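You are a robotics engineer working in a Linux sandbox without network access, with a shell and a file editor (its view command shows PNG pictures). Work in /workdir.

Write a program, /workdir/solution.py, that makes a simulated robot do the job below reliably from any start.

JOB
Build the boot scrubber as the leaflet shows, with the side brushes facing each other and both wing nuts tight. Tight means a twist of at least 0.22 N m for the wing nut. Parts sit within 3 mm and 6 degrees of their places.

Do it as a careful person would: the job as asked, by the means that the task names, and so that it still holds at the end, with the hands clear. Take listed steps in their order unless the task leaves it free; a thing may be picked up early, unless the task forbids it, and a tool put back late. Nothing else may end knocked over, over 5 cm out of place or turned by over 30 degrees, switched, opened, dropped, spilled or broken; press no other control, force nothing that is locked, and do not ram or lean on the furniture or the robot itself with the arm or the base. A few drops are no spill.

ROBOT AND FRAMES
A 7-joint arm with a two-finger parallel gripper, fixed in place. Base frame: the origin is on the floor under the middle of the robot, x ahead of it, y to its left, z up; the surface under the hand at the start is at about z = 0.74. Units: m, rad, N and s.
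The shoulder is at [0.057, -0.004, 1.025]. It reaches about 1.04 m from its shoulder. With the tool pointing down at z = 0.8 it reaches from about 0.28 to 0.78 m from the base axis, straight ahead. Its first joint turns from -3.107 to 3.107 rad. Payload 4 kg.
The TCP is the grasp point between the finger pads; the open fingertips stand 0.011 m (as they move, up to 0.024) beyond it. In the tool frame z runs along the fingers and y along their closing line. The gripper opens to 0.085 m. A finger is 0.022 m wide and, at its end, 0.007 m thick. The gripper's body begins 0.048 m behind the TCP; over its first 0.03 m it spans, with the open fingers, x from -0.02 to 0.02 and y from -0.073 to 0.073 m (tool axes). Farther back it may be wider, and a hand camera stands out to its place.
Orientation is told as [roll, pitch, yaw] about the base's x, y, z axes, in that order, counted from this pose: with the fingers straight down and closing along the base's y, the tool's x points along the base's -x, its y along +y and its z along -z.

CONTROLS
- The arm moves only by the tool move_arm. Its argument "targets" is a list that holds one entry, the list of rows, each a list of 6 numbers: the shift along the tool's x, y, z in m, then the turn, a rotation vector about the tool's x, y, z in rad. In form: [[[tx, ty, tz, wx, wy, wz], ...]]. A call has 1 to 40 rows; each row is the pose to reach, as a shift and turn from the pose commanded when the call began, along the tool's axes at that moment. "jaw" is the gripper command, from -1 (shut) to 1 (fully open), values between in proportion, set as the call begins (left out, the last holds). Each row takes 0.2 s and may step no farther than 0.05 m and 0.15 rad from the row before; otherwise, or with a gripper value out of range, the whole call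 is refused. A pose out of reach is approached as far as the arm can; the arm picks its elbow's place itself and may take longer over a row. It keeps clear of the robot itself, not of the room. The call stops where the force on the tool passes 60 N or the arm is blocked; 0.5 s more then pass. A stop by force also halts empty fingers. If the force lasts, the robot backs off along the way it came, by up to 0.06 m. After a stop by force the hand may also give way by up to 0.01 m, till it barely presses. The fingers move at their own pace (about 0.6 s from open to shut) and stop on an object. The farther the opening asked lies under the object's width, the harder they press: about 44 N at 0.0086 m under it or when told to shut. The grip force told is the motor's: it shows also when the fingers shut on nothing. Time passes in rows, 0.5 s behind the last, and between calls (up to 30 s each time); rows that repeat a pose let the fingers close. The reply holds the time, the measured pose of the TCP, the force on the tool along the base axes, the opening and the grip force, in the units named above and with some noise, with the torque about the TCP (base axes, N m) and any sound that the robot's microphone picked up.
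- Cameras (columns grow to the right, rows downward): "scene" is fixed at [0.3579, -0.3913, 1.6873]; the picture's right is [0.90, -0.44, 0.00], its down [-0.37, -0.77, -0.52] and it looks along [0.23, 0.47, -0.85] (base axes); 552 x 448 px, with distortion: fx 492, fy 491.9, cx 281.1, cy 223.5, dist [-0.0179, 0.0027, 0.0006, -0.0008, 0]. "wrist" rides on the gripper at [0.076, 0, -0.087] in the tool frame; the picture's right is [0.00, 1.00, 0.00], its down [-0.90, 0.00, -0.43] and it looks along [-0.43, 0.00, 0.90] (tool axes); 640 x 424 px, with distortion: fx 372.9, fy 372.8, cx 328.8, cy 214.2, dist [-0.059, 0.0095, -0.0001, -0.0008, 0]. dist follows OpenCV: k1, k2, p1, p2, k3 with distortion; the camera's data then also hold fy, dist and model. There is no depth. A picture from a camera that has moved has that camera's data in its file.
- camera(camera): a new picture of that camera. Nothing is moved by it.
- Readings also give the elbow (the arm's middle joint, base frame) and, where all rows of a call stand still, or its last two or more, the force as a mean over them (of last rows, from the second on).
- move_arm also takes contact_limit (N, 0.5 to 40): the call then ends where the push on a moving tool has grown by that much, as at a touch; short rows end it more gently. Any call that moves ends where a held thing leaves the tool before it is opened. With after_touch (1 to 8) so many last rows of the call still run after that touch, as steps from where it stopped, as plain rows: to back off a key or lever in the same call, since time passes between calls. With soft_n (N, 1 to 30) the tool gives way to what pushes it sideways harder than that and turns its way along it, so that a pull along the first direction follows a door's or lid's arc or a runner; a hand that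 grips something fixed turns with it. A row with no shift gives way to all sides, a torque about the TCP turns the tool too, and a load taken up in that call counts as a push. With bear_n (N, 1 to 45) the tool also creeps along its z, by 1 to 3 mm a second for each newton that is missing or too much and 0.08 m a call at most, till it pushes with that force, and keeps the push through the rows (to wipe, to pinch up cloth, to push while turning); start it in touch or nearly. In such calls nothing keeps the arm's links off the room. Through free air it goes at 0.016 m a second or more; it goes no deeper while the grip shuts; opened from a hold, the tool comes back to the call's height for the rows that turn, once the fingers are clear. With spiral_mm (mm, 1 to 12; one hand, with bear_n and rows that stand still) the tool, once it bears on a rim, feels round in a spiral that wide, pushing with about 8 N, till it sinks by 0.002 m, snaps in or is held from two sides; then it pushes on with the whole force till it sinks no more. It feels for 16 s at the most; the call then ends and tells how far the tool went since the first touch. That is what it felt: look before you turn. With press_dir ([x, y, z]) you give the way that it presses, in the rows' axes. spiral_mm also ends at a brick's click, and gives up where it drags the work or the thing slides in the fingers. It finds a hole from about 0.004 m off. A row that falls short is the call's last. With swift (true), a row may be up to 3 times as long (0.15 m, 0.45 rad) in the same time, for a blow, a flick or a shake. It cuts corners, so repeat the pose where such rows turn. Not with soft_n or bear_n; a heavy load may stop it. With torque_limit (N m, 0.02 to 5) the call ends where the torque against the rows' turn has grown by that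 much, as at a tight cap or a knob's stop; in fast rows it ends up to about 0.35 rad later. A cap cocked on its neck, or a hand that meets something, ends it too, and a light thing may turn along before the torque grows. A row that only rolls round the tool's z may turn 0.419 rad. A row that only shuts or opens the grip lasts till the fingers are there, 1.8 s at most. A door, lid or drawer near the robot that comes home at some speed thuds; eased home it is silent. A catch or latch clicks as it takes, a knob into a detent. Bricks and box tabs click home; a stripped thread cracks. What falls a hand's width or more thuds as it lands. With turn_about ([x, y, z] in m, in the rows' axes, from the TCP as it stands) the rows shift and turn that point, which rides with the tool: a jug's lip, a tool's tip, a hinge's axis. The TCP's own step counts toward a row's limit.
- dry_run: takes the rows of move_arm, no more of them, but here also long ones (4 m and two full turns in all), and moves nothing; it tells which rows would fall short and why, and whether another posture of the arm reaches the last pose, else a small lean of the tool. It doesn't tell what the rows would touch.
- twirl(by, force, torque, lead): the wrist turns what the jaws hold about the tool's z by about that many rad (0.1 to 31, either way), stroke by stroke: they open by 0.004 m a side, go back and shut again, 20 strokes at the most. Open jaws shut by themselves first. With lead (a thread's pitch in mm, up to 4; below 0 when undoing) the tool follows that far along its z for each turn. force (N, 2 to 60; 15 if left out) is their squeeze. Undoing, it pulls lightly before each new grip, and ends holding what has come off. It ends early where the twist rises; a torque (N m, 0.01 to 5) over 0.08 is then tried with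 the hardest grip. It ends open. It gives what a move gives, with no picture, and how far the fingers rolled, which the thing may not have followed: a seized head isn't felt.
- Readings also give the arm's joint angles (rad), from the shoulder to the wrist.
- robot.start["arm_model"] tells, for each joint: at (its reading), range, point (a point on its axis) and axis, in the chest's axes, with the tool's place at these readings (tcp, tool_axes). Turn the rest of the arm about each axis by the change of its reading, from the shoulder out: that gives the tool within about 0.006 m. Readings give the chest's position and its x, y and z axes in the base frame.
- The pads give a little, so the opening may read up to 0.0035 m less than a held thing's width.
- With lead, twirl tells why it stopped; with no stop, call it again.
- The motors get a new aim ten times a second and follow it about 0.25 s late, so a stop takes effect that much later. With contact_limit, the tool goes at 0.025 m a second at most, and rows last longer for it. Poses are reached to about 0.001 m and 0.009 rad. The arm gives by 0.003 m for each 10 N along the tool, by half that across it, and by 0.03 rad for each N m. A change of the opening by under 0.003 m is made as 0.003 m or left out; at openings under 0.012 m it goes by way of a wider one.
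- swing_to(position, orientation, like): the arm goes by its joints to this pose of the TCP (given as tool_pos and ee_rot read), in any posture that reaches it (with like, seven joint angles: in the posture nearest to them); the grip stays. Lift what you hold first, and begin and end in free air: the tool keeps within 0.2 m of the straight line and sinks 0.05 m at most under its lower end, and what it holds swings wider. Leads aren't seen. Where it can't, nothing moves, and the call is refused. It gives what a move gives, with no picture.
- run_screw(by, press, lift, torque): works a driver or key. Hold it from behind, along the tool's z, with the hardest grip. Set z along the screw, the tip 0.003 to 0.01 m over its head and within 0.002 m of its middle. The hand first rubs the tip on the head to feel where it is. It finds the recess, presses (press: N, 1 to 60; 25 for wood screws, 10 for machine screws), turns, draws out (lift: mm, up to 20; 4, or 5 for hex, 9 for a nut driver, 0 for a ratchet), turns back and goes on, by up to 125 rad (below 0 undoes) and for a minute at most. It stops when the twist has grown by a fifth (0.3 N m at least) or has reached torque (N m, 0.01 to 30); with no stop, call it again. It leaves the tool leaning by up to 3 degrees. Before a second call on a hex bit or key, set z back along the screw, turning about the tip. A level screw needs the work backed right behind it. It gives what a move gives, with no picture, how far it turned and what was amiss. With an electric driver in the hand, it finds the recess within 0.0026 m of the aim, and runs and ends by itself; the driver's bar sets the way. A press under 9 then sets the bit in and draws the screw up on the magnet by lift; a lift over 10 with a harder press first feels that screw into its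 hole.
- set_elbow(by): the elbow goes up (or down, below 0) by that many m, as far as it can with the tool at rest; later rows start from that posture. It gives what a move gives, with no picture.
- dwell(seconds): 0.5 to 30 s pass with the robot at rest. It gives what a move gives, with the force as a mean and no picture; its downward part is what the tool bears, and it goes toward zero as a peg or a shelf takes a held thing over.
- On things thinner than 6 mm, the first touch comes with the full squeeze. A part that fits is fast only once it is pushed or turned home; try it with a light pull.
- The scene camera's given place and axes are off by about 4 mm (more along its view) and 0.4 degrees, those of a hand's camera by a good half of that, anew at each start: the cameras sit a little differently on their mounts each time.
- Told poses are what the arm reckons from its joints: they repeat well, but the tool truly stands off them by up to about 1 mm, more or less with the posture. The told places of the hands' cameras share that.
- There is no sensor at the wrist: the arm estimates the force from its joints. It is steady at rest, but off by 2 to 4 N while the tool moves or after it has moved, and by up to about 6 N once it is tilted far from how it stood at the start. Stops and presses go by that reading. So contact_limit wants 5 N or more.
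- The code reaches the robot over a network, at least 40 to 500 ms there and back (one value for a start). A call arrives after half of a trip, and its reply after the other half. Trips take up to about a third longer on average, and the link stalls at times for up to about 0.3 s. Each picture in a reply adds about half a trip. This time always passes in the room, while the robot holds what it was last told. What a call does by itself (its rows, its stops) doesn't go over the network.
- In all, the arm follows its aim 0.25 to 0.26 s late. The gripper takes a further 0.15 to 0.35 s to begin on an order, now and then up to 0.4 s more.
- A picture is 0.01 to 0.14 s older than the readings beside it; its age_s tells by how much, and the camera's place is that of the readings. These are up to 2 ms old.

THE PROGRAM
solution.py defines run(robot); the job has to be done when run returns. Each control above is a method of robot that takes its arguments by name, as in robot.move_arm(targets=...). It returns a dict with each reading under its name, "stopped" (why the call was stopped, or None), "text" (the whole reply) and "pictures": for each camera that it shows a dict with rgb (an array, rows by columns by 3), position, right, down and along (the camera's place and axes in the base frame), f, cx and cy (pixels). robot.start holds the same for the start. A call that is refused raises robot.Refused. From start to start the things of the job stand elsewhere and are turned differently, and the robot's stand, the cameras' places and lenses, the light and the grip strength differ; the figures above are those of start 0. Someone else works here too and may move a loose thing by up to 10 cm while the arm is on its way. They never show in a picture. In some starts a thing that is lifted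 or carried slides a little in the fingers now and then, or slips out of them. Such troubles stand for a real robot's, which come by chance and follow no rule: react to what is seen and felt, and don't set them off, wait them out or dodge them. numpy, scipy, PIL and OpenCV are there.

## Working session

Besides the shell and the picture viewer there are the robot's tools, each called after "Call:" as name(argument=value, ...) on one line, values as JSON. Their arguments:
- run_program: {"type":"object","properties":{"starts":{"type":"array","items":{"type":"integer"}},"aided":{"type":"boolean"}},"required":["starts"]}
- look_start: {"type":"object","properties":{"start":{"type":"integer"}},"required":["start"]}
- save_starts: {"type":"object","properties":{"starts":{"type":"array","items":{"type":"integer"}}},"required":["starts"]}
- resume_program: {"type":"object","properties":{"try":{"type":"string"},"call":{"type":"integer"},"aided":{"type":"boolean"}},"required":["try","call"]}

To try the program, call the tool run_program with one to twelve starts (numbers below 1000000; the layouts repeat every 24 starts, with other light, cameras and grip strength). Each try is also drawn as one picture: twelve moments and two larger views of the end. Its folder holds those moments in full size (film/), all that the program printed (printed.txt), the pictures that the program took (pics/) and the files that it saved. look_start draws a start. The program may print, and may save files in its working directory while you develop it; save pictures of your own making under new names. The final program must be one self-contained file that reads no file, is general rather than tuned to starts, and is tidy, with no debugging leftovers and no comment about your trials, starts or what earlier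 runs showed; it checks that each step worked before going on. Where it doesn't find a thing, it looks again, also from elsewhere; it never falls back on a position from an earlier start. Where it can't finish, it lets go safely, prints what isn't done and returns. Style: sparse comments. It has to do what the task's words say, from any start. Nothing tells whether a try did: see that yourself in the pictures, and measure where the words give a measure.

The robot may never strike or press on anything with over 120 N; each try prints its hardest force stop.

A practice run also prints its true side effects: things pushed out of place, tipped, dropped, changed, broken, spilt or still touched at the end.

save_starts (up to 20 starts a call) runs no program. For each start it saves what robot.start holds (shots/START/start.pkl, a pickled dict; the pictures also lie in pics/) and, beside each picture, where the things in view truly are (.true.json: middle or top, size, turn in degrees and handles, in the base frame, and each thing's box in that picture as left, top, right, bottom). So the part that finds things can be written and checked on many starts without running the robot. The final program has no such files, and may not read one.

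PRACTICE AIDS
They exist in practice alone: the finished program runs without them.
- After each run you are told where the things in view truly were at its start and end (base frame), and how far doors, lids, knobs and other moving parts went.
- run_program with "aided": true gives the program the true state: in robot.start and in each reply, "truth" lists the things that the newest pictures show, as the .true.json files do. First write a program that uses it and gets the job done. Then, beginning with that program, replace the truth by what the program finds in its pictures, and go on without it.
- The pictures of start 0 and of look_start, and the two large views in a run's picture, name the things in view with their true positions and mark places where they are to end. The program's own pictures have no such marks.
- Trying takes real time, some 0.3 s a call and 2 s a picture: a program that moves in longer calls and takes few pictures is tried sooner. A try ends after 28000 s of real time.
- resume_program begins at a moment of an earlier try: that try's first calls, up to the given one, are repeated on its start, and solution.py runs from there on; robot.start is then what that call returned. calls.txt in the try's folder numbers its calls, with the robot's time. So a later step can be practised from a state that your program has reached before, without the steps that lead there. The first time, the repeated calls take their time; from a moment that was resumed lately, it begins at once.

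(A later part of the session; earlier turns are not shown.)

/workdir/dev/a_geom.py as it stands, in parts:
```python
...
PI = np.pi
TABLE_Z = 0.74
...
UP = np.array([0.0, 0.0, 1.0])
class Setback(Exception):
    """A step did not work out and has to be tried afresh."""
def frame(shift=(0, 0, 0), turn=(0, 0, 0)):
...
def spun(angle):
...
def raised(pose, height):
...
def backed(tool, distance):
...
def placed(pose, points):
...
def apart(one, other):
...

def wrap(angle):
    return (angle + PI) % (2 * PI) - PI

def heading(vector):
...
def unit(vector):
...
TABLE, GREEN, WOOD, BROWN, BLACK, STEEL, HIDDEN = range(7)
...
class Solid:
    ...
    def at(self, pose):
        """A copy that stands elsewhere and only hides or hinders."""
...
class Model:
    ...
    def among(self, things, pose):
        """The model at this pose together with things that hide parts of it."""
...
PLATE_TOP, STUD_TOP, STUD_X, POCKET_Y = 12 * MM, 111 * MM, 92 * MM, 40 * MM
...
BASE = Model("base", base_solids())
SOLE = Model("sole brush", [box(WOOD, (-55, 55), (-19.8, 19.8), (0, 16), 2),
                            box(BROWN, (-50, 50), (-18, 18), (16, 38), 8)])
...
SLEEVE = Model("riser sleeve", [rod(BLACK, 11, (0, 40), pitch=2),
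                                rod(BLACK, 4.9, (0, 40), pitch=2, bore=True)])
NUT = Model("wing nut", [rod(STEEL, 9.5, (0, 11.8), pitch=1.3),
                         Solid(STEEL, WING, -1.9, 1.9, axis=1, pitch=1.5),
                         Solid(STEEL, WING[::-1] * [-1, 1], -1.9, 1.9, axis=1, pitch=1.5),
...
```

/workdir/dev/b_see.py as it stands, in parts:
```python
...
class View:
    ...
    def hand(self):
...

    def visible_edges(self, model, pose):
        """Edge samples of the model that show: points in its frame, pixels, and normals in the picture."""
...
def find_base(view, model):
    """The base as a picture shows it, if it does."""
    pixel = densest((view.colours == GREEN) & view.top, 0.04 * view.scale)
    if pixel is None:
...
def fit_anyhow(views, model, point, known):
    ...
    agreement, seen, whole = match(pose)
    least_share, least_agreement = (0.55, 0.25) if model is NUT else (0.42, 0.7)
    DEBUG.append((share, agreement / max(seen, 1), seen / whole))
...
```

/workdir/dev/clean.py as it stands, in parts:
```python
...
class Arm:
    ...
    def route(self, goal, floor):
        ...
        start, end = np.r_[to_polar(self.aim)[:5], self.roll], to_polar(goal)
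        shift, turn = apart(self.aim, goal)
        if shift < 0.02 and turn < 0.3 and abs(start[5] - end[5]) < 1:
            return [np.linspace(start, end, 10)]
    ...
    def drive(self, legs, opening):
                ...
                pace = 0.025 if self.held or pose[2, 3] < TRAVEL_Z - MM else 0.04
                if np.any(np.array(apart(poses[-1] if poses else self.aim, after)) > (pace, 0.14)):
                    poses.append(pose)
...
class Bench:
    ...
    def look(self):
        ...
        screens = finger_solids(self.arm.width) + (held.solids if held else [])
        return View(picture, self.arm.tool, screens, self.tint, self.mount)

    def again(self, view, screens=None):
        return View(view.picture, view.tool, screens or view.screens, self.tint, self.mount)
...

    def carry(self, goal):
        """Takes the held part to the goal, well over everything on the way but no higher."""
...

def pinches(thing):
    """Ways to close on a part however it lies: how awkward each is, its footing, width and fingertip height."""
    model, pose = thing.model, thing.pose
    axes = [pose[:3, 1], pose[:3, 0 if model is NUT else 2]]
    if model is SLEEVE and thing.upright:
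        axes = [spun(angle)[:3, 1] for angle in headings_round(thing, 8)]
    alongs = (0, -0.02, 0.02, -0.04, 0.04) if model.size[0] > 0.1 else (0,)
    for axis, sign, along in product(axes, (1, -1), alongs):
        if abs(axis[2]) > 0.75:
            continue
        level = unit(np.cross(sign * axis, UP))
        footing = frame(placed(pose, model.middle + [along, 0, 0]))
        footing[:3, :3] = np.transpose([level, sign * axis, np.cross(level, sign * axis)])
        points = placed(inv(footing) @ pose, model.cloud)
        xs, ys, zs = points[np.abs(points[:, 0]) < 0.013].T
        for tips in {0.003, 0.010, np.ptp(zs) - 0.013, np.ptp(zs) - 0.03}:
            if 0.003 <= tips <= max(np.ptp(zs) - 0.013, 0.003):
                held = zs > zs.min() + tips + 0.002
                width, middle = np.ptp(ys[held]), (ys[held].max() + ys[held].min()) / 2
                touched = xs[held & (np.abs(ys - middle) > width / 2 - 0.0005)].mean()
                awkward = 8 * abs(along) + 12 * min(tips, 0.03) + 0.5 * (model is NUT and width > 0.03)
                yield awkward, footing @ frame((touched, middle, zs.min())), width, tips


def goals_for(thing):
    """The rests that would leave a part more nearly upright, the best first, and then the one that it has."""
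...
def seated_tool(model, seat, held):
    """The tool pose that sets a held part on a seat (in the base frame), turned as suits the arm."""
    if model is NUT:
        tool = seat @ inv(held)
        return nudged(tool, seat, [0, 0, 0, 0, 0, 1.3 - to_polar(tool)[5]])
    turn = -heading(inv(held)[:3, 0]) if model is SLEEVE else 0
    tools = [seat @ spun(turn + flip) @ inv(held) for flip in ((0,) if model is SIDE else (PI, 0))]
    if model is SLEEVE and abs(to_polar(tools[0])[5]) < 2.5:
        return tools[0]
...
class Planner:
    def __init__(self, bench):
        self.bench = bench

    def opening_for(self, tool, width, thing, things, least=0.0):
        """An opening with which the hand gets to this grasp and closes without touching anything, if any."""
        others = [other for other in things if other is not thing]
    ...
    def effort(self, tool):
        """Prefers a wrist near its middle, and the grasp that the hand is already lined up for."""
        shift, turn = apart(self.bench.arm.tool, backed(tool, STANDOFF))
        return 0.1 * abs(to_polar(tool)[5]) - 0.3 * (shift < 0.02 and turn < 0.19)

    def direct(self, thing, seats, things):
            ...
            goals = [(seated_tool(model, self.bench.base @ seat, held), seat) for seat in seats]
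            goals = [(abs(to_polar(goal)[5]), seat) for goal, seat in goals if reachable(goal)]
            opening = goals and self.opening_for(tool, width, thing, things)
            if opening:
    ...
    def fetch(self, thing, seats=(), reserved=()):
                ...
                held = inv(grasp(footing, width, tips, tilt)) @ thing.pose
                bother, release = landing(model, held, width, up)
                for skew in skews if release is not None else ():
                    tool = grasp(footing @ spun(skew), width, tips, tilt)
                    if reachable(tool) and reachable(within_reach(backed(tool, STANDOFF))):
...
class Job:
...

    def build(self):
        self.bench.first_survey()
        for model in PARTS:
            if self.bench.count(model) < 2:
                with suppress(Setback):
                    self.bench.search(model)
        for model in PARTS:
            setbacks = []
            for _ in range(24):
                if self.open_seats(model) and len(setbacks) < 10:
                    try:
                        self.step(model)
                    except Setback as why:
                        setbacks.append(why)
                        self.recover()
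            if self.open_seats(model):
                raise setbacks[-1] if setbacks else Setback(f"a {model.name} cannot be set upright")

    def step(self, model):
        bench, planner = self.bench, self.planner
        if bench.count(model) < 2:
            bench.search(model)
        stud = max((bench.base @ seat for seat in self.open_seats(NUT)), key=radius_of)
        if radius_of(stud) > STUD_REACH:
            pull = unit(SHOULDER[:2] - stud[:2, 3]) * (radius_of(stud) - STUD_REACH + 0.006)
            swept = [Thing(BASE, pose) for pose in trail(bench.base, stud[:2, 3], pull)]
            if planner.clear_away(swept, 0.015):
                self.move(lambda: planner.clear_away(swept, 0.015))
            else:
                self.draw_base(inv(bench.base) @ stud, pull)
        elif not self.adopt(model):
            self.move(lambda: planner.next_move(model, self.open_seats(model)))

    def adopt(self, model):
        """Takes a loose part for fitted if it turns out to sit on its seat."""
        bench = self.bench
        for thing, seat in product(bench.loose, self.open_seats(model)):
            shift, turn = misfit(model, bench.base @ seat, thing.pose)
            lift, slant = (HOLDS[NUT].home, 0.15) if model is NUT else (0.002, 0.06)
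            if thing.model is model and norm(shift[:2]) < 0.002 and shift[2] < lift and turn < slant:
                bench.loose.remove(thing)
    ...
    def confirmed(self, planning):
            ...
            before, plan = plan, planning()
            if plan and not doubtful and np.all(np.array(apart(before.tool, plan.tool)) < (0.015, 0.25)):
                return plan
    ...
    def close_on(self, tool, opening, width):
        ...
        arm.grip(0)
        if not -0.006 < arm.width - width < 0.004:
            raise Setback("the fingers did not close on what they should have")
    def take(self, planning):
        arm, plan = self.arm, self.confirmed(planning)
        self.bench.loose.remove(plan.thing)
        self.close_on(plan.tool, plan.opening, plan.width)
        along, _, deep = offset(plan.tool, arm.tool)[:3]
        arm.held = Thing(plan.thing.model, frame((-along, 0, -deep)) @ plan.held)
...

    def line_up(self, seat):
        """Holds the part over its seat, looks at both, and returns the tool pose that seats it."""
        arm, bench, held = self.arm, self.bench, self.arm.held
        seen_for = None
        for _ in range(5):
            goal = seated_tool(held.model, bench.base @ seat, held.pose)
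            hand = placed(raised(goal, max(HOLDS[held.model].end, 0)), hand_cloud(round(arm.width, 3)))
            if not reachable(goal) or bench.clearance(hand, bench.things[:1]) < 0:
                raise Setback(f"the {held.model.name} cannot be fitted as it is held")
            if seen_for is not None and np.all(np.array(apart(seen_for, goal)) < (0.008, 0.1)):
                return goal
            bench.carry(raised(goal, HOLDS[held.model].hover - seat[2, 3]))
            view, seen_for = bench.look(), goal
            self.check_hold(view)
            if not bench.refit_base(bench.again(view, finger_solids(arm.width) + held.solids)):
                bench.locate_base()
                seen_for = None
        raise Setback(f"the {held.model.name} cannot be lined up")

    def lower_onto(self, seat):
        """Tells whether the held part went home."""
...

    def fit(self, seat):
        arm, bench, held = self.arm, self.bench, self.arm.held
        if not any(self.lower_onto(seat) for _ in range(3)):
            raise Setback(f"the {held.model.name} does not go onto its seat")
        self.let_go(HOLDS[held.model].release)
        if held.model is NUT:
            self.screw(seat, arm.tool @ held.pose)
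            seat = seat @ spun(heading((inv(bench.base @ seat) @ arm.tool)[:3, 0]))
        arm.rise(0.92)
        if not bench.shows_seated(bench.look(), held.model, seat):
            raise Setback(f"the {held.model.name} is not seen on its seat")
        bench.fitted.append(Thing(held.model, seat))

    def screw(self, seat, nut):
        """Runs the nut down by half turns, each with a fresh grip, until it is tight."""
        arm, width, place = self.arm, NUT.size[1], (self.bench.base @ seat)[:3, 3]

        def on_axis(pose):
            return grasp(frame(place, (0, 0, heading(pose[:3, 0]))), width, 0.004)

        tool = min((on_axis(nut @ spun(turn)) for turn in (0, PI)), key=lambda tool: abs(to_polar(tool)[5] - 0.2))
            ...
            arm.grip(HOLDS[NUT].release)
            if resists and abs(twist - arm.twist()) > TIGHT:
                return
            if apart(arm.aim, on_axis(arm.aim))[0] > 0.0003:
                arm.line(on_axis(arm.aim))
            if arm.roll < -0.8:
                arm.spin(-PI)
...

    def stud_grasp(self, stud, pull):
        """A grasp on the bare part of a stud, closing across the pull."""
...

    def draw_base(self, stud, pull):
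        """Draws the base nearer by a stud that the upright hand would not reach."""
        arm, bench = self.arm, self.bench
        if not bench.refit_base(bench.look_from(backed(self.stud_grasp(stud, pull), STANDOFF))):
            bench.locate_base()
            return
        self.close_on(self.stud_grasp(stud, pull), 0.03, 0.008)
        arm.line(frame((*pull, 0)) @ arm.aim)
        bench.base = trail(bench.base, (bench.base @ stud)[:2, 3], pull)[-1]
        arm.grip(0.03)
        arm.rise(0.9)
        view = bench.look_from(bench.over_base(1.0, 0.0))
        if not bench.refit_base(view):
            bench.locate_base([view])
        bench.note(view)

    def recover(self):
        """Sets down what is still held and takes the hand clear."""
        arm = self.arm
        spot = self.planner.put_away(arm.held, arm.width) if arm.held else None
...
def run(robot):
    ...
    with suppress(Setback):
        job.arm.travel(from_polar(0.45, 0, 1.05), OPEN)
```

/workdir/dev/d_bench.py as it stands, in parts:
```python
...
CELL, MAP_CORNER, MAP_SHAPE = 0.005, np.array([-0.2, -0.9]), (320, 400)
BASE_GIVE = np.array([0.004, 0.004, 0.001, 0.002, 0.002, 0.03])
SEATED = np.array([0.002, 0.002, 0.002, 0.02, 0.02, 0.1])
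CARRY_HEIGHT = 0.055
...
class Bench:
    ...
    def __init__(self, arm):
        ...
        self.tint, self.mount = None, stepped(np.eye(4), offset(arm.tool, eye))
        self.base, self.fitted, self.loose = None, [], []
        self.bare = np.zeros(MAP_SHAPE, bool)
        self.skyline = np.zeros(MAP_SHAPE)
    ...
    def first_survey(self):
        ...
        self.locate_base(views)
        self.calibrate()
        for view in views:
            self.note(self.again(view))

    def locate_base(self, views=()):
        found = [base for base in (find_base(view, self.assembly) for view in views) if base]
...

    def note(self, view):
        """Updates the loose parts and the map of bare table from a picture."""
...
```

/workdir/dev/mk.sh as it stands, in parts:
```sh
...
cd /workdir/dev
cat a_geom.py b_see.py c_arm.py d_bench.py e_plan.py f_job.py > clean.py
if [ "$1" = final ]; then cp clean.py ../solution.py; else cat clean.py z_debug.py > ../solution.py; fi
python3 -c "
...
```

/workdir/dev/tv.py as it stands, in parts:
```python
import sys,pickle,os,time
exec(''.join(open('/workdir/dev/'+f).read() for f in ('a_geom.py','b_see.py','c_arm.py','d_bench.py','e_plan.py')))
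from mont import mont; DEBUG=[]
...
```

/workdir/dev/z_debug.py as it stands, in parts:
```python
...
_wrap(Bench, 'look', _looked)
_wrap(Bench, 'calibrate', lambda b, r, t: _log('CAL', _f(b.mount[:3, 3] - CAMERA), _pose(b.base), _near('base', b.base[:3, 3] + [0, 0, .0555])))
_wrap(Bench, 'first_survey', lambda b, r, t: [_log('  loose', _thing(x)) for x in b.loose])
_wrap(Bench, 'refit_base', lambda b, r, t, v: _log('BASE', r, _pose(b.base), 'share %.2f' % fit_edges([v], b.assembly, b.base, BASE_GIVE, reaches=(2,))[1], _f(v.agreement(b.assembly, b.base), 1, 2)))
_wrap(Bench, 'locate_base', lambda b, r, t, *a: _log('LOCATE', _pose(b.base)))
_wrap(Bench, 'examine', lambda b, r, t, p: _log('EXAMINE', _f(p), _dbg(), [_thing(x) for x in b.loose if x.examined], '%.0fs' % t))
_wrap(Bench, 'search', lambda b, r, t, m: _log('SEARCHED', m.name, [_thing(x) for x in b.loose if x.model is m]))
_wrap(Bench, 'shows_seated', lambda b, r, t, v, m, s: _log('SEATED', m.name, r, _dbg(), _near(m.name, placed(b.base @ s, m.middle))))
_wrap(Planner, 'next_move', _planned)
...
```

```bash
cd /workdir/dev; cp -r . /tmp/dev_v2a 2>/dev/null; python3 - <<'EOF'
def sub(f,old,new):
    s=open(f).read(); assert s.count(old)==1,(f,old[:60],s.count(old)); open(f,'w').write(s.replace(old,new))
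def span(f,a,b,new):
    s=open(f).read(); i=s.index(a); j=s.index(b,i); open(f,'w').write(s[:i]+new+s[j:])
B,D,E,F='b_see.py','d_bench.py','e_plan.py','f_job.py'
sub(B,"pixel = densest((view.colours == GREEN) & view.top, 0.04 * view.scale)","pixel = densest(np.isin(view.colours, model.stuffs) & view.top, 0.04 * view.scale)")
sub(B,"least_share, least_agreement = (0.55, 0.25) if model is NUT else (0.42, 0.7)","least_share, least_agreement = {NUT: (0.55, 0.25), SLEEVE: (0.42, 0.7)}.get(model, (0.3, 0.7))")
sub(D,"BASE_GIVE = np.array([0.004, 0.004, 0.001, 0.002, 0.002, 0.03])\n","ROUND_THE_BASE = [(0.95, -2.1), (1.02, -0.7), (0.93, 0.8), (0.97, 2.2)]  # height and roll\n")
sub(D,"        self.base, self.fitted, self.loose = None, [], []\n","        self.base, self.measured, self.fitted, self.loose = None, False, [], []\n")
sub(D,"""        self.calibrate()
        for view in views:""","""        self.measure_base(calibrate=True)
        for view in views:""")
span(D,"    def locate_base(self, views=()):","    def note(self, view):",'''    def locate_base(self, views):
        """Finds the base roughly, in these pictures or else in new ones."""
        found = [base for base in (find_base(view, self.assembly) for view in views) if base]
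        for place in SECOND_SURVEY + SURVEY:
            if not found:
                found = list(filter(None, [find_base(self.look_from(lookout(*place)), self.assembly)]))
        if not found:
            raise Setback("the base is nowhere to be seen")
        pose = max(found, key=lambda base: base.merit).pose
        flipped = self.base is not None and pose[:3, 0] @ self.base[:3, 0] < 0
        self.base = pose @ spun(PI * flipped)

    def colour_fit(self, views):
        assembly = self.assembly
        return climb(lambda pose: sum(view.match(assembly, pose, view.colours)[0] for view in views),
                     BASE, self.base, (0.016, 0.016, 0, 0, 0, 0.12))

    def measure_base(self, calibrate=False):
        """Fits the base to pictures taken all round it. They can also tell how the camera truly sits on the hand."""
        for _ in range(3):
            places = ROUND_THE_BASE if self.arm.roll < 0 else ROUND_THE_BASE[::-1]
            views = [self.look_from(self.over_base(*place)) for place in places]
            pose, mount, reaches = self.colour_fit(views)[1], self.mount, (12, 8, 5, 3, 2, 2)
            if calibrate:
                pose, mount = fit_edges(views, BASE, pose, ON_TABLE, reaches=reaches, mount=mount)
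                views = [View(view.picture, view.tool, view.screens, self.tint, mount) for view in views]
            pose, share = fit_edges(views, self.assembly, pose, ON_TABLE, reaches=reaches[-2 * calibrate:])
            if share > 0.3 and np.median([view.agreement(self.assembly, pose)[0] for view in views]) > 0.5:
                self.base, self.mount, self.measured = pose, mount, True
                return views
            self.locate_base(views)
        raise Setback("the pictures of the base do not agree")

    def check_base(self, view):
        """Makes sure that a picture shows the base where it was measured."""
        agreement, seen, whole = view.match(self.assembly, self.base, view.colours)
        if seen > 0.15 * whole and (agreement < 0.4 * seen or self.colour_fit([view])[0] > agreement + 0.12 * seen):
            self.measured = False
            raise Setback("the base is not where it was")

    def shows_seated(self, views, thing):
        """Whether close pictures show a part where it should be on the base. A nut's wings may lag behind."""
        model, seat = thing.model, self.base @ thing.pose
        others = [Thing(BASE.among([other for other in self.fitted if other is not thing], np.eye(4)), self.base)]
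        starts = [seat @ spun(lag) for lag in (np.arange(-0.6, 0.7, 0.2) if model is NUT else [0])]
        fits = [fit_edges(views, model.among(others, start), start, SEATED) for start in starts]
        pose, share = max(fits, key=lambda fit: fit[1])
        shift, turn = misfit(model, seat, pose)
        agreement, seen, _ = np.sum([view.match(model, pose, view.unexplained(others)) for view in views], 0)
        DEBUG.append((share, agreement / max(seen, 1), *(shift * 1e3), np.degrees(turn)))
        shows = share > 0.5 if model is NUT else share > 0.3 and agreement > 0.6 * seen
        return shows and norm(shift) < 0.0028 and turn < 0.1

    def revise(self, view):
        """Forgets the parts that a picture shows to be gone."""
        colours = view.unexplained(self.things[:1])
        for thing in list(self.loose):
            agreement, seen, whole = view.match(thing.model, thing.pose, colours)
            if seen > 0.5 * whole and agreement < (-0.1 if thing.model is NUT else 0.2) * seen:
                self.loose.remove(thing)

''')
EOF
grep -n "def carry" -A14 d_bench.py >/dev/null; echo ok
```

```text
ok
```

```bash
cd /workdir/dev; cat > t8.py <<'EOF'
from tv import *
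import glob
def job(f):
    run,n=f.split('/')[-2],int(f.split('/')[-1][1:-4])
    v,d=ld(run,n,True)
    if n<10 or run=='016_start15' and n<64 or run=='016_start4' and n<17 or run=='016_start21' and n<15: return None
    b=mkbench(d); a=b.assembly; out=[]
    for sh in ((0,0,0),(.015,0,0),(0,.015,0),(.04,0,0),(.08,0,0)):
        c=v.colours[v.cover(a.solids,b.base@frame(sh))]; c=c[c!=HIDDEN]
        if len(c)<(0.1*v.scale)**2: return None
        out+=[np.mean(c==TABLE)]
    return out,run,n
if __name__=='__main__':
    from multiprocessing import Pool
    Q=[r for r in Pool(2).map(job,sorted(glob.glob('/workdir/runs/01[56]_*/v*.pkl'))) if r]; R=np.array([q[0] for q in Q])
    np.set_printoptions(suppress=True,precision=2,linewidth=200); print(len(R)); print(np.percentile(R,[0,10,50,90,99,100],axis=0))
    print([(round(q[0][0],2),q[1],q[2]) for q in sorted(Q,key=lambda q:-q[0][0])[:6]])
EOF
python3 t8.py
```

```text
258
[[0.01 0.   0.   0.   0.01]
 [0.02 0.03 0.03 0.04 0.04]
 [0.03 0.09 0.12 0.17 0.26]
 [0.05 0.13 0.16 0.25 0.42]
 [0.06 0.19 0.21 0.36 0.5 ]
 [0.07 0.21 0.23 0.4  0.55]]
[(np.float64(0.07), '015_start9', 26), (np.float64(0.07), '015_start14', 21), (np.float64(0.06), '015_start8', 19), (np.float64(0.06), '015_start9', 21), (np.float64(0.06), '015_start17', 11), (np.float64(0.06), '015_start11', 28)]
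```

```bash
cd /workdir/dev; cat > ed.py <<'EOF'
def sub(f,old,new):
    s=open(f).read(); assert s.count(old)==1,(f,old[:60],s.count(old)); open(f,'w').write(s.replace(old,new))
def span(f,a,b,new):
    s=open(f).read(); i=s.index(a); j=s.index(b,i) if b else len(s); open(f,'w').write(s[:i]+new+s[j:])
A,B,C,D,E,F,Z='a_geom.py','b_see.py','c_arm.py','d_bench.py','e_plan.py','f_job.py','z_debug.py'
EOF
python3 - <<'EOF'
from ed import *
span(D,"    def colour_fit(self, views):","    def shows_seated(",'''    def measure_base(self, calibrate=False):
        """Fits the base to pictures taken all round it. They can also tell how the camera truly sits on the hand."""
        assembly, reaches, self.measured = self.assembly, (12, 8, 5, 3, 2, 2), False
        for _ in range(3):
            places = ROUND_THE_BASE if self.arm.roll < 0 else ROUND_THE_BASE[::-1]
            views, mount = [self.look_from(self.over_base(*place)) for place in places], self.mount
            _, pose = climb(lambda pose: sum(view.match(assembly, pose, view.colours)[0] for view in views),
                            BASE, self.base, (0.016, 0.016, 0, 0, 0, 0.12))
            if calibrate:
                pose, mount = fit_edges(views, BASE, pose, ON_TABLE, reaches=reaches, mount=mount)
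                views = [View(view.picture, view.tool, view.screens, self.tint, mount) for view in views]
            pose, share = fit_edges(views, assembly, pose, ON_TABLE, reaches=reaches)
            if share > 0.35 and not any(view.shows_gone(assembly, pose) for view in views):
                self.base, self.mount, self.measured = pose, mount, True
                return views
            self.locate_base(views)
        raise Setback("the pictures of the base do not agree")

''')
sub(D,"""        return View(picture, self.arm.tool, screens, self.tint, self.mount)

    def again(""","""        view = View(picture, self.arm.tool, screens, self.tint, self.mount)
        if self.measured and view.shows_gone(self.assembly, self.base):
            self.measured = False
            raise Setback("the base is not where it was")
        return view

    def again(""")
sub(B,"    def visible_edges(self",'''    def shows_gone(self, model, pose):
        """Whether much bare table shows where a big thing should be."""
        colours = self.colours[self.cover(model.solids, pose) & ~self.hand]
        return len(colours) > (0.1 * self.scale) ** 2 and np.mean(colours == TABLE) > 0.14

    def visible_edges(self''')
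span(D,"    def carry(self, goal):",None,'''    def carry(self, goal, passing=False):
        """Takes the held part to the goal, well over everything on the way but no higher.

        A goal that is only passed is taken at that height as well.
        """
        held, disc = self.arm.held, cv2.getStructuringElement(cv2.MORPH_ELLIPSE, (11, 11))
        relief = np.maximum(cv2.dilate(relief_of(self.things), disc), self.skyline)
        lowest = TABLE_Z + np.maximum(relief + 0.02, CARRY_HEIGHT)
        load = np.vstack([placed(held.pose, held.model.cloud), hand_cloud(round(self.arm.width, 3))[::3]])

        def floor(tool):
            points = placed(tool, load)
            return min(tool[2, 3] + (lowest[cells_of(points)] - points[:, 2]).max(), TRAVEL_Z + 0.03)

        self.arm.travel(raised(goal, floor(goal) - goal[2, 3]) if passing else goal, floor=floor)

    def carry_round(self, seat, goal):
        """Takes the held part along the side of the base, not across the work, to the end that the seat is at."""
        x, y, _ = placed(inv(self.base), self.arm.tool[:3, 3])
        end = np.sign(seat[0, 3])
        for along in (-0.16, 0.1):
            if x * end < along - 0.03 and abs(y) < 0.3 + 2 * along:
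                corner = frame(placed(self.base, [along * end, np.copysign(0.125, y), 0]) - goal[:3, 3]) @ goal
                self.carry(within_reach(raised(corner, 0.12)), passing=True)
''')
# planner
sub(E,"""            goals = [(abs(to_polar(goal)[5]), seat) for goal, seat in goals if reachable(goal)]
""","""            goals = [(abs(to_polar(goal)[5]) + 8 * apart(tool, goal)[0], seat)
                     for goal, seat in goals if reachable(goal)]
""")
# job
span(F,"    def build(self):","    def adopt(",'''    def build(self):
        bench = self.bench
        bench.first_survey()
        for model in PARTS:
            if bench.count(model) < 2:
                with suppress(Setback):
                    bench.search(model)
        for model in PARTS:
            self.fit_both(model)
        views = bench.measure_base()
        for thing in list(bench.fitted):
            if thing.model is not SLEEVE and not bench.shows_seated(views, thing):
                bench.fitted.remove(thing)
                raise Setback(f"a {thing.model.name} has left its seat")

    def fit_both(self, model):
        setbacks = []
        for _ in range(30):
            try:
                self.step(model)
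            except Setback as why:
                setbacks.append(why)
                self.recover()
            if not self.open_seats(model):
                return
            if len(setbacks) == 14:
                raise setbacks[-1]
        raise Setback(f"a {model.name} cannot be set upright")

    def step(self, model):
        bench, planner = self.bench, self.planner
        if not bench.measured:
            bench.measure_base()
        if bench.count(model) < 2:
            bench.search(model)
        stud = max((bench.base @ seat for seat in self.open_seats(NUT)), key=radius_of)
        if radius_of(stud) > STUD_REACH:
            pull = unit(SHOULDER[:2] - stud[:2, 3]) * (radius_of(stud) - STUD_REACH + 0.012)
            swept = [Thing(BASE, pose) for pose in trail(bench.base, stud[:2, 3], pull)]
            if planner.clear_away(swept, 0.015):
                self.move(lambda: planner.clear_away(swept, 0.015))
            else:
                self.draw_base(stud[:2, 3], pull)
        elif not self.adopt(model):
            self.move(lambda: planner.next_move(model, self.open_seats(model)))

''')
sub(F,"""                if model is NUT:
                    self.screw(seat, thing.pose)
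                bench.fitted.append(Thing(model, seat))
                return True
""","""                if model is NUT:
                    self.screw(seat, thing.pose)
                else:
                    bench.fitted.append(Thing(model, seat))
                return True
""")
sub(F,"if not -0.006 < arm.width - width < 0.004:","if abs(arm.width - width) > 0.0055:")
span(F,"    def line_up(self, seat):","    def lower_onto(",'''    def line_up(self, seat):
        """Holds the part over its seat, looks how it sits in the fingers, and returns the tool pose that seats it."""
        arm, bench, held = self.arm, self.bench, self.arm.held
        seen_for = None
        for _ in range(5):
            goal = seated_tool(held.model, bench.base @ seat, held.pose)
            hand = placed(raised(goal, max(HOLDS[held.model].end, 0)), hand_cloud(round(arm.width, 3)))
            if not reachable(goal) or bench.clearance(hand, bench.things[:1]) < 0:
                raise Setback(f"the {held.model.name} cannot be fitted as it is held")
            if seen_for is not None and np.all(np.array(apart(seen_for, goal)) < (0.008, 0.1)):
                return goal
            if held.model is not SOLE:
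                bench.carry_round(seat, goal)
            bench.carry(raised(goal, HOLDS[held.model].hover - seat[2, 3]))
            self.check_hold(bench.look())
            seen_for = goal
        raise Setback(f"the {held.model.name} cannot be lined up")

''')
span(F,"    def fit(self, seat):","    def screw(",'''    def fit(self, seat):
        arm, held = self.arm, self.arm.held
        if not any(self.lower_onto(seat) for _ in range(2)):
            self.bench.measured = False
            raise Setback(f"the {held.model.name} does not go onto its seat")
        self.let_go(HOLDS[held.model].release)
        if held.model is NUT:
            self.screw(seat, arm.tool @ held.pose)
        else:
            self.accept(Thing(held.model, seat))

    def accept(self, thing):
        """Draws the hand back and counts the part as fitted if a picture bears that out."""
        bench = self.bench
        self.arm.rise(0.92)
        if not bench.shows_seated([bench.look()], thing) and not bench.shows_seated(bench.measure_base(), thing):
            raise Setback(f"the {thing.model.name} is not seen on its seat")
        bench.fitted.append(thing)

''')
sub(F,"""            if resists and abs(twist - arm.twist()) > TIGHT:
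                return
""","""            if resists and abs(twist - arm.twist()) > TIGHT:
                self.accept(Thing(NUT, seat @ spun(heading((inv(bench.base @ seat) @ arm.tool)[:3, 0]))))
                bench.measured = False
                return
""")
sub(F,"""        arm, width, place = self.arm, NUT.size[1], (self.bench.base @ seat)[:3, 3]
""","""        arm, bench = self.arm, self.bench
        width, place = NUT.size[1], (bench.base @ seat)[:3, 3]
""")
span(F,"    def stud_grasp(","    def recover(",'''    def draw_base(self, stud, pull):
        """Draws the base nearer by the tip of a stud that the upright hand would not reach."""
        arm, bench = self.arm, self.bench
        footings = [frame((*stud, TABLE_Z + STUD_TOP - 0.007), (0, 0, heading(-pull))) @ frame(turn=(0, -lean, 0))
                    @ spun(side) for lean in np.arange(0, 0.5, 0.05) for side in (PI / 2, -PI / 2)]
        tool = next(filter(reachable, (grasp(footing, 0.008, -0.005) for footing in footings)), None)
        if tool is None:
            raise Setback("the base is out of reach")
        bench.look_from(backed(tool, STANDOFF))
        bench.measured = False
        self.close_on(tool, 0.03, 0.01)
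        arm.line(frame((*pull, 0)) @ arm.aim)
        bench.base = trail(bench.base, stud, pull)[-1]
        arm.grip(0.03)
        arm.rise(0.9)
        for view in bench.measure_base():
            bench.note(view)

''')
sub(F,"job.arm.travel(from_polar(0.45, 0, 1.05), OPEN)","job.arm.rise(1.05)")
s=open(Z).read()
s='\n'.join(l for l in s.split('\n') if "'refit_base'" not in l and "'calibrate'" not in l)
s=s.replace("_wrap(Bench, 'locate_base'","_wrap(Bench, 'measure_base', lambda b, r, t, *a: _log('CAL', _f(b.mount[:3, 3] - CAMERA), _pose(b.base), 'share %.2f' % fit_edges(r, b.assembly, b.base, ON_TABLE / 1000, reaches=(2,))[1], _near('base', b.base[:3, 3] + [0, 0, .0555])))\n_wrap(Bench, 'locate_base'")
s=s.replace("lambda b, r, t, v, m, s: _log('SEATED', m.name, r, _dbg(), _near(m.name, placed(b.base @ s, m.middle))))","lambda b, r, t, v, x: _log('SEATED', x.model.name, len(v), r, _dbg(), _near(x.model.name, placed(b.base, x.middle))))")
open(Z,'w').write(s)
EOF
./mk.sh; python3 -m pyflakes clean.py 2>&1 | head; time python3 t7.py | cut -c1-200 | grep -v '^[0-9]* .... [0-9]* r.... seat'
```

```text
python3.13: No module named pyflakes
1 rise 77 r0.58 | ri w22 o40 g[0. 0. 0.7] s[0.5 1.2 0. 1.6] res0.1 z-4 0s seat
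3 wing 90 r0.49 NONE 0s
4 rise 102 r0.46 | ri w22 o48 g[0. -0. -1.7] s[0.5 1.2 0. 1.6] res0.2 z-4 0s seat
6 rise 90 r0.57 | ri w22 o48 g[0.4 -0.1 -1.8] s[0.5 -1.1 0. -1.6] res0.0 z-3 0s seat
7 side 90 r0.57 | si w40 o66 g[0. -0. -1.4] s[0.5 1.2 0.1 0.1] res0.4 z-0 1s seat
8 rise 90 r0.55 | ri w22 o40 g[0.1 0.2 -0.2] s[0.5 1.2 0. 1.6] res0.1 z-4 0s seat
9 sole 95 r0.54 | so w38 o64 g[0.3 0. -1.2] s[0.5 -1.2 0.1 -0.1] res0.4 z1 1s seat
11 rise 104 r0.48 | ri w22 o33 g[0.4 0.1 -1.4] s[0.5 -0.9 0. -1.6] res0.0 z-3 0s seat
13 wing 0 r0.44 | wi w43 o54 g[0.4 0.1 -1.5] s[0.5 0.  0.4 -0. ] res0.0 z-2 0s seat
14 rise 0 r0.73 | ri w22 o40 g[0. -0.3 0. ] s[0.6 0. -0.2 0. ] res0.0 z-1 0s seat
15 sole 180 r0.57 | so w40 o66 g[0.3 0.3 -0.8] s[0.5 1. 0. 0. ] res0.6 z0 1s | so w38 o64 g[0.1 0.2 -0.4] s[0.5 1.2 0.1 0.1] res0.4 z1 1s seat
17 wing 180 r0.72 | wi w38 o64 g[-0.8 -0.6 -1. ] s[0.6 -0.  0.3 0. ] res0.3 z1 0s | wi w43 o69 g[0. -0.3 -0. ] s[0.6 -0.9 0.  1.5] res0.4 z2 0s seat
18 rise 90 r0.54 | ri w22 o48 g[-0.1 -0.2 2.6] s[0.5 -1.2 0. -1.6] res0.1 z-4 0s seat
19 wing 90 r0.47 | wi w43 o85 g[-0. -0.3 1.4] s[0.5 0. -0.3 0. ] res0.0 z-4 0s | wi w43 o69 g[0. 0.3 0. ] s[0.5 1.2 0. 1.6] res0.2 z-0 0s seat
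20 rise 90 r0.42 | ri w22 o48 g[-0.2 0.4 0.4] s[0.5 -1.1 0. -1.6] res0.0 z-3 0s seat
23 side 96 r0.75 | si w45 o85 g[0.7 -0.2 1.1] s[0.5 1. -0.6 -0.5] res0.4 z0 0s seat
25 rise 90 r0.71 | ri w22 o29 g[0.2 -0.4 0.5] s[0.5 -0.9 0.  1.5] res0.2 z-4 0s seat
28 wing 90 r0.59 NONE 0s
29 rise 75 r0.55 | ri w22 o48 g[-0.1 0.2 0.4] s[0.5 -1.1 0. -1.6] res0.0 z-4 0s seat
30 side 97 r0.58 | si w40 o47 g[0.1 -0. -0. ] s[0.6 1.2 0.1 0.1] res0.4 z-0 0s seat
real	0m4.178s
user	0m7.271s
sys	0m0.202s
```

```bash
cd /workdir/dev; python3 - <<'EOF'
from ed import *
span(E,"def pinches(thing):","def goals_for(",'''def pinches(thing):
    """Ways to close on a part however it lies: how awkward each is, its footing, width and fingertip height."""
    model, pose = thing.model, thing.pose
    axes = [axis for axis, size in zip(pose[:3, :3].T, model.size) if size < 0.06]
    if model is SLEEVE:
        axes = [spun(angle)[:3, 1] for angle in headings_round(thing, 8)] if thing.upright else axes[1:]
    alongs = (0, -0.02, 0.02, -0.04, 0.04) if model.size[0] > 0.1 else (0,)
    for axis, sign, along in product(axes, (1, -1), alongs):
        if abs(axis[2]) > 0.75:
            continue
        level = unit(np.cross(sign * axis, UP))
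        footing = frame(placed(pose, model.middle + [along, 0, 0]))
        footing[:3, :3] = np.transpose([level, sign * axis, np.cross(level, sign * axis)])
        points = placed(inv(footing) @ pose, model.cloud)
        xs, ys, zs = points[np.abs(points[:, 0]) < 0.013].T
        for tips in {0.003, 0.0065, 0.010, np.ptp(zs) - 0.013, np.ptp(zs) - 0.03}:
            held, higher = (zs > zs.min() + tips + rise for rise in (0.002, 0.004))
            if 0.003 <= tips < np.ptp(zs) - 0.008 and np.ptp(ys[held]) - np.ptp(ys[higher]) < 0.0012:
                width, middle = np.ptp(ys[held]), (ys[held].max() + ys[held].min()) / 2
                touched = xs[held & (np.abs(ys - middle) > width / 2 - 0.0005)].mean()
                awkward = 8 * abs(along) + 12 * min(tips, 0.03) + 0.5 * (model is NUT and width > 0.0195)
                yield awkward, footing @ frame((touched, middle, zs.min())), width, tips


''')
sub(E,"""        self.bench = bench

    def opening_for""","""        self.bench = bench
        self.tried = []  # how parts were held since the last one was fitted; another way is preferred

    def opening_for""")
sub(E,"""                bother, release = landing(model, held, width, up)
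""","""                bother, release = landing(model, held, width, up)
                awkward += 0.4 * sum(alike(held, earlier, 0.003, 0.15) for earlier in self.tried)
""")
sub(E,"""        shift, turn = apart(self.bench.arm.tool, backed(tool, STANDOFF))
        return 0.1 * abs(to_polar(tool)[5]) - 0.3 * (shift < 0.02 and turn < 0.19)
""","""        return 0.1 * abs(to_polar(tool)[5]) - 0.3 * alike(self.bench.arm.tool, backed(tool, STANDOFF), 0.02, 0.19)
""")
sub(A,"def wrap(angle):","""def alike(one, other, shift, turn):
    return all(np.less(apart(one, other), (shift, turn)))


def wrap(angle):""")
sub(F,"np.all(np.array(apart(before.tool, plan.tool)) < (0.015, 0.25))","alike(before.tool, plan.tool, 0.015, 0.25)")
sub(F,"np.all(np.array(apart(seen_for, goal)) < (0.008, 0.1))","alike(seen_for, goal, 0.008, 0.1)")
sub(C,"if np.any(np.array(apart(poses[-1] if poses else self.aim, after)) > (pace, 0.14)):","if not alike(poses[-1] if poses else self.aim, after, pace, 0.14):")
sub(C,"""        shift, turn = apart(self.aim, goal)
        if shift < 0.02 and turn < 0.3 and abs(start[5] - end[5]) < 1:""","""        if alike(self.aim, goal, 0.02, 0.3) and abs(start[5] - end[5]) < 1:""")
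sub(F,"""        self.bench.loose.remove(plan.thing)
        self.close_on(""","""        self.bench.loose.remove(plan.thing)
        self.planner.tried.append(plan.held)
        self.close_on(""")
sub(F,"""        bench.fitted.append(thing)

""","""        bench.fitted.append(thing)
        self.planner.tried.clear()

""")
sub(F,"""        tool = next(filter(reachable, (grasp(footing, 0.008, -0.005) for footing in footings)), None)
        if tool is None:
            raise Setback("the base is out of reach")
""","""        for tool in (grasp(footing, 0.008, -0.005) for footing in footings):
            if reachable(tool) and bench.clearance(placed(tool, hand_cloud(0.03)), bench.things) > 0.001:
                break
        else:
            raise Setback("the base is out of reach")
""")
EOF
./mk.sh; time python3 t7.py | cut -c1-200 | grep -v '^[0-9]* .... [0-9]* r.... seat'
```

```text
1 rise 77 r0.58 | ri w22 o48 g[0. 0. 0.7] s[0.5 1.2 0. 1.6] res0.1 z-4 0s seat
3 wing 90 r0.49 | wi w43 o69 g[0. -0. -0.4] s[0.5 1.2 0. 1.6] res0.5 z-4 0s seat
4 rise 102 r0.46 | ri w22 o48 g[0. -0. -1.7] s[0.5 1.2 0. 1.6] res0.2 z-4 0s seat
6 rise 90 r0.57 | ri w22 o48 g[0.4 -0.1 -1.8] s[0.5 -1.1 0. -1.6] res0.0 z-3 0s seat
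7 side 90 r0.57 | si w40 o66 g[0. -0. -1.4] s[0.5 1.2 0.1 0.1] res0.4 z-0 1s seat
8 rise 90 r0.55 | ri w22 o40 g[0.1 0.2 -0.2] s[0.5 1.2 0. 1.6] res0.1 z-4 0s seat
9 sole 95 r0.54 | so w38 o64 g[-0.6 -0.3 -1.2] s[0.5 -1.2 0. -0. ] res0.4 z1 1s seat
11 rise 104 r0.48 | ri w22 o33 g[0.4 0.1 -1.4] s[0.5 -0.9 0. -1.6] res0.0 z-3 0s seat
13 wing 0 r0.44 | wi w43 o54 g[0.4 0.1 -1.5] s[0.5 0.  0.4 -0. ] res0.0 z-2 1s seat
14 rise 0 r0.73 | ri w22 o40 g[0. -0.3 0. ] s[0.6 0. -0.2 0. ] res0.0 z-1 0s seat
15 sole 180 r0.57 | so w40 o66 g[0.3 0.3 -0.8] s[0.5 1. 0. 0. ] res0.6 z0 1s | so w38 o64 g[0.1 0.2 -0.4] s[0.5 1.2 0.1 0.1] res0.4 z1 1s seat
17 wing 180 r0.72 | wi w43 o69 g[-0.8 -0.6 -1. ] s[0.6 0.  0.1 -0. ] res0.5 z1 0s | wi w43 o69 g[0. -0.3 -0. ] s[0.6 -0.9 0.  1.5] res0.4 z1 0s seat
18 rise 90 r0.54 | ri w22 o48 g[-0.1 -0.2 2.6] s[0.5 -1.2 0. -1.6] res0.1 z-4 0s seat
19 wing 90 r0.47 | wi w21 o28 g[0.5 0.5 2.3] s[0.5 1. 0. 1.6] res0.0 z-3 1s | wi w43 o69 g[0. 0.2 0. ] s[0.5 1.2 0. 1.6] res0.2 z-0 0s seat
20 rise 90 r0.42 | ri w22 o48 g[-0.2 0.4 0.4] s[0.5 -1.1 0. -1.6] res0.0 z-3 0s seat
23 side 96 r0.75 | si w45 o85 g[0.7 -0.2 1.1] s[0.5 1. -0.6 -0.5] res0.4 z0 0s seat
25 rise 90 r0.71 | ri w22 o29 g[0.2 -0.4 0.5] s[0.5 -0.9 0.  1.5] res0.2 z-4 0s seat
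28 wing 90 r0.59 | wi w12 o38 g[0.1 -0.2 0.6] s[0.5 0. -0.2 0. ] res0.0 z-4 1s | wi w43 o69 g[-1.  0. -1.6] s[0.5 0.6 0. -1.5] res0.0 z1 0s seat
29 rise 75 r0.55 | ri w22 o48 g[-0.1 0.2 0.4] s[0.5 -1.1 0. -1.6] res0.0 z-4 0s seat
30 side 97 r0.58 | si w40 o47 g[0.1 -0. -0. ] s[0.6 1.2 0.1 0.1] res0.4 z-0 1s seat
real	0m6.197s
user	0m10.456s
sys	0m0.225s
```

```bash
cd /workdir/dev; cat > z_stress.py <<'EOF'

# ==== development only: lets go of parts on the way, to practise picking them up again
_RNG = {}
_send = Arm.send
def _ssend(arm, rows, opening=None, **options):
    rng = _RNG.setdefault('r', np.random.default_rng(int(abs(arm.robot.start['tool_pos'][1]) * 1e4) + SEED))
    if arm.held and not options and len(rows) >= 8 and abs(rows[-1][0]) + abs(rows[-1][1]) > 0.05:
        name = arm.held.model.name
        if _RNG.get(name, 0) < 2 and rng.random() < 0.45:
            _RNG[name] = _RNG.get(name, 0) + 1
            k = rng.integers(3, len(rows)); _send(arm, rows[:k])
            if rng.random() < 0.75 and to_polar(arm.aim)[0] > 0.42:
                p = to_polar(arm.aim); p[2] += 0.02; p[3] = rng.uniform(-.9, .9); p[4] = rng.uniform(-.7, 0.1)
                if reachable(from_polar(*p)): arm.line(raised(arm.aim, .02)); arm.line(from_polar(*p))
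            _log('DROP', name, _f(to_polar(arm.aim), 1, 2))
            return _send(arm, np.zeros((3, 6)), arm.width + 0.02)
    return _send(arm, rows, opening, **options)
Arm.send = _ssend
EOF
cat > mk.sh <<'EOF'
#!/bin/bash
cd /workdir/dev
cat a_geom.py b_see.py c_arm.py d_bench.py e_plan.py f_job.py > clean.py
if [ "$1" = final ]; then grep -v 'DEBUG.append' clean.py > ../solution.py
elif [ "$1" = stress ]; then (cat clean.py z_debug.py; echo "SEED = ${2:-0}"; cat z_stress.py) > ../solution.py
else cat clean.py z_debug.py > ../solution.py; fi
python3 -c "
import ast;ast.parse(open('../solution.py').read())"
EOF
./mk.sh stress 1
cat > lg.sh <<'EOF'
#!/bin/bash
# short digest of a run's log
grep -E "${2:-SETB|EXAM|DROP|REGR|DRAWN|ADOPT|LOCATE|CLEAR|PLAN (spot|none)|False|END|Error|File}" /workdir/runs/$1/log.txt | python3 -c "
import sys,re
last=None
for l in sys.stdin:
    l=l.strip(); l=re.sub(r' (tyaw \S+|ttilt(?= ))','',l); l=re.sub(r'(\d)\.\d(?=[,\]])',r'\1',l) if 0 else l
    l=l.replace('riser sleeve','sleeve').replace(' brush','').replace('wing nut','nut').replace(', ',',')
    k=l.split(' ',1)[1][:24]
    if k!=last or 'PLAN' not in l: print(l[:${3:-200}])
    last=k"
EOF
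chmod +x lg.sh
```

```text
(no output)
```

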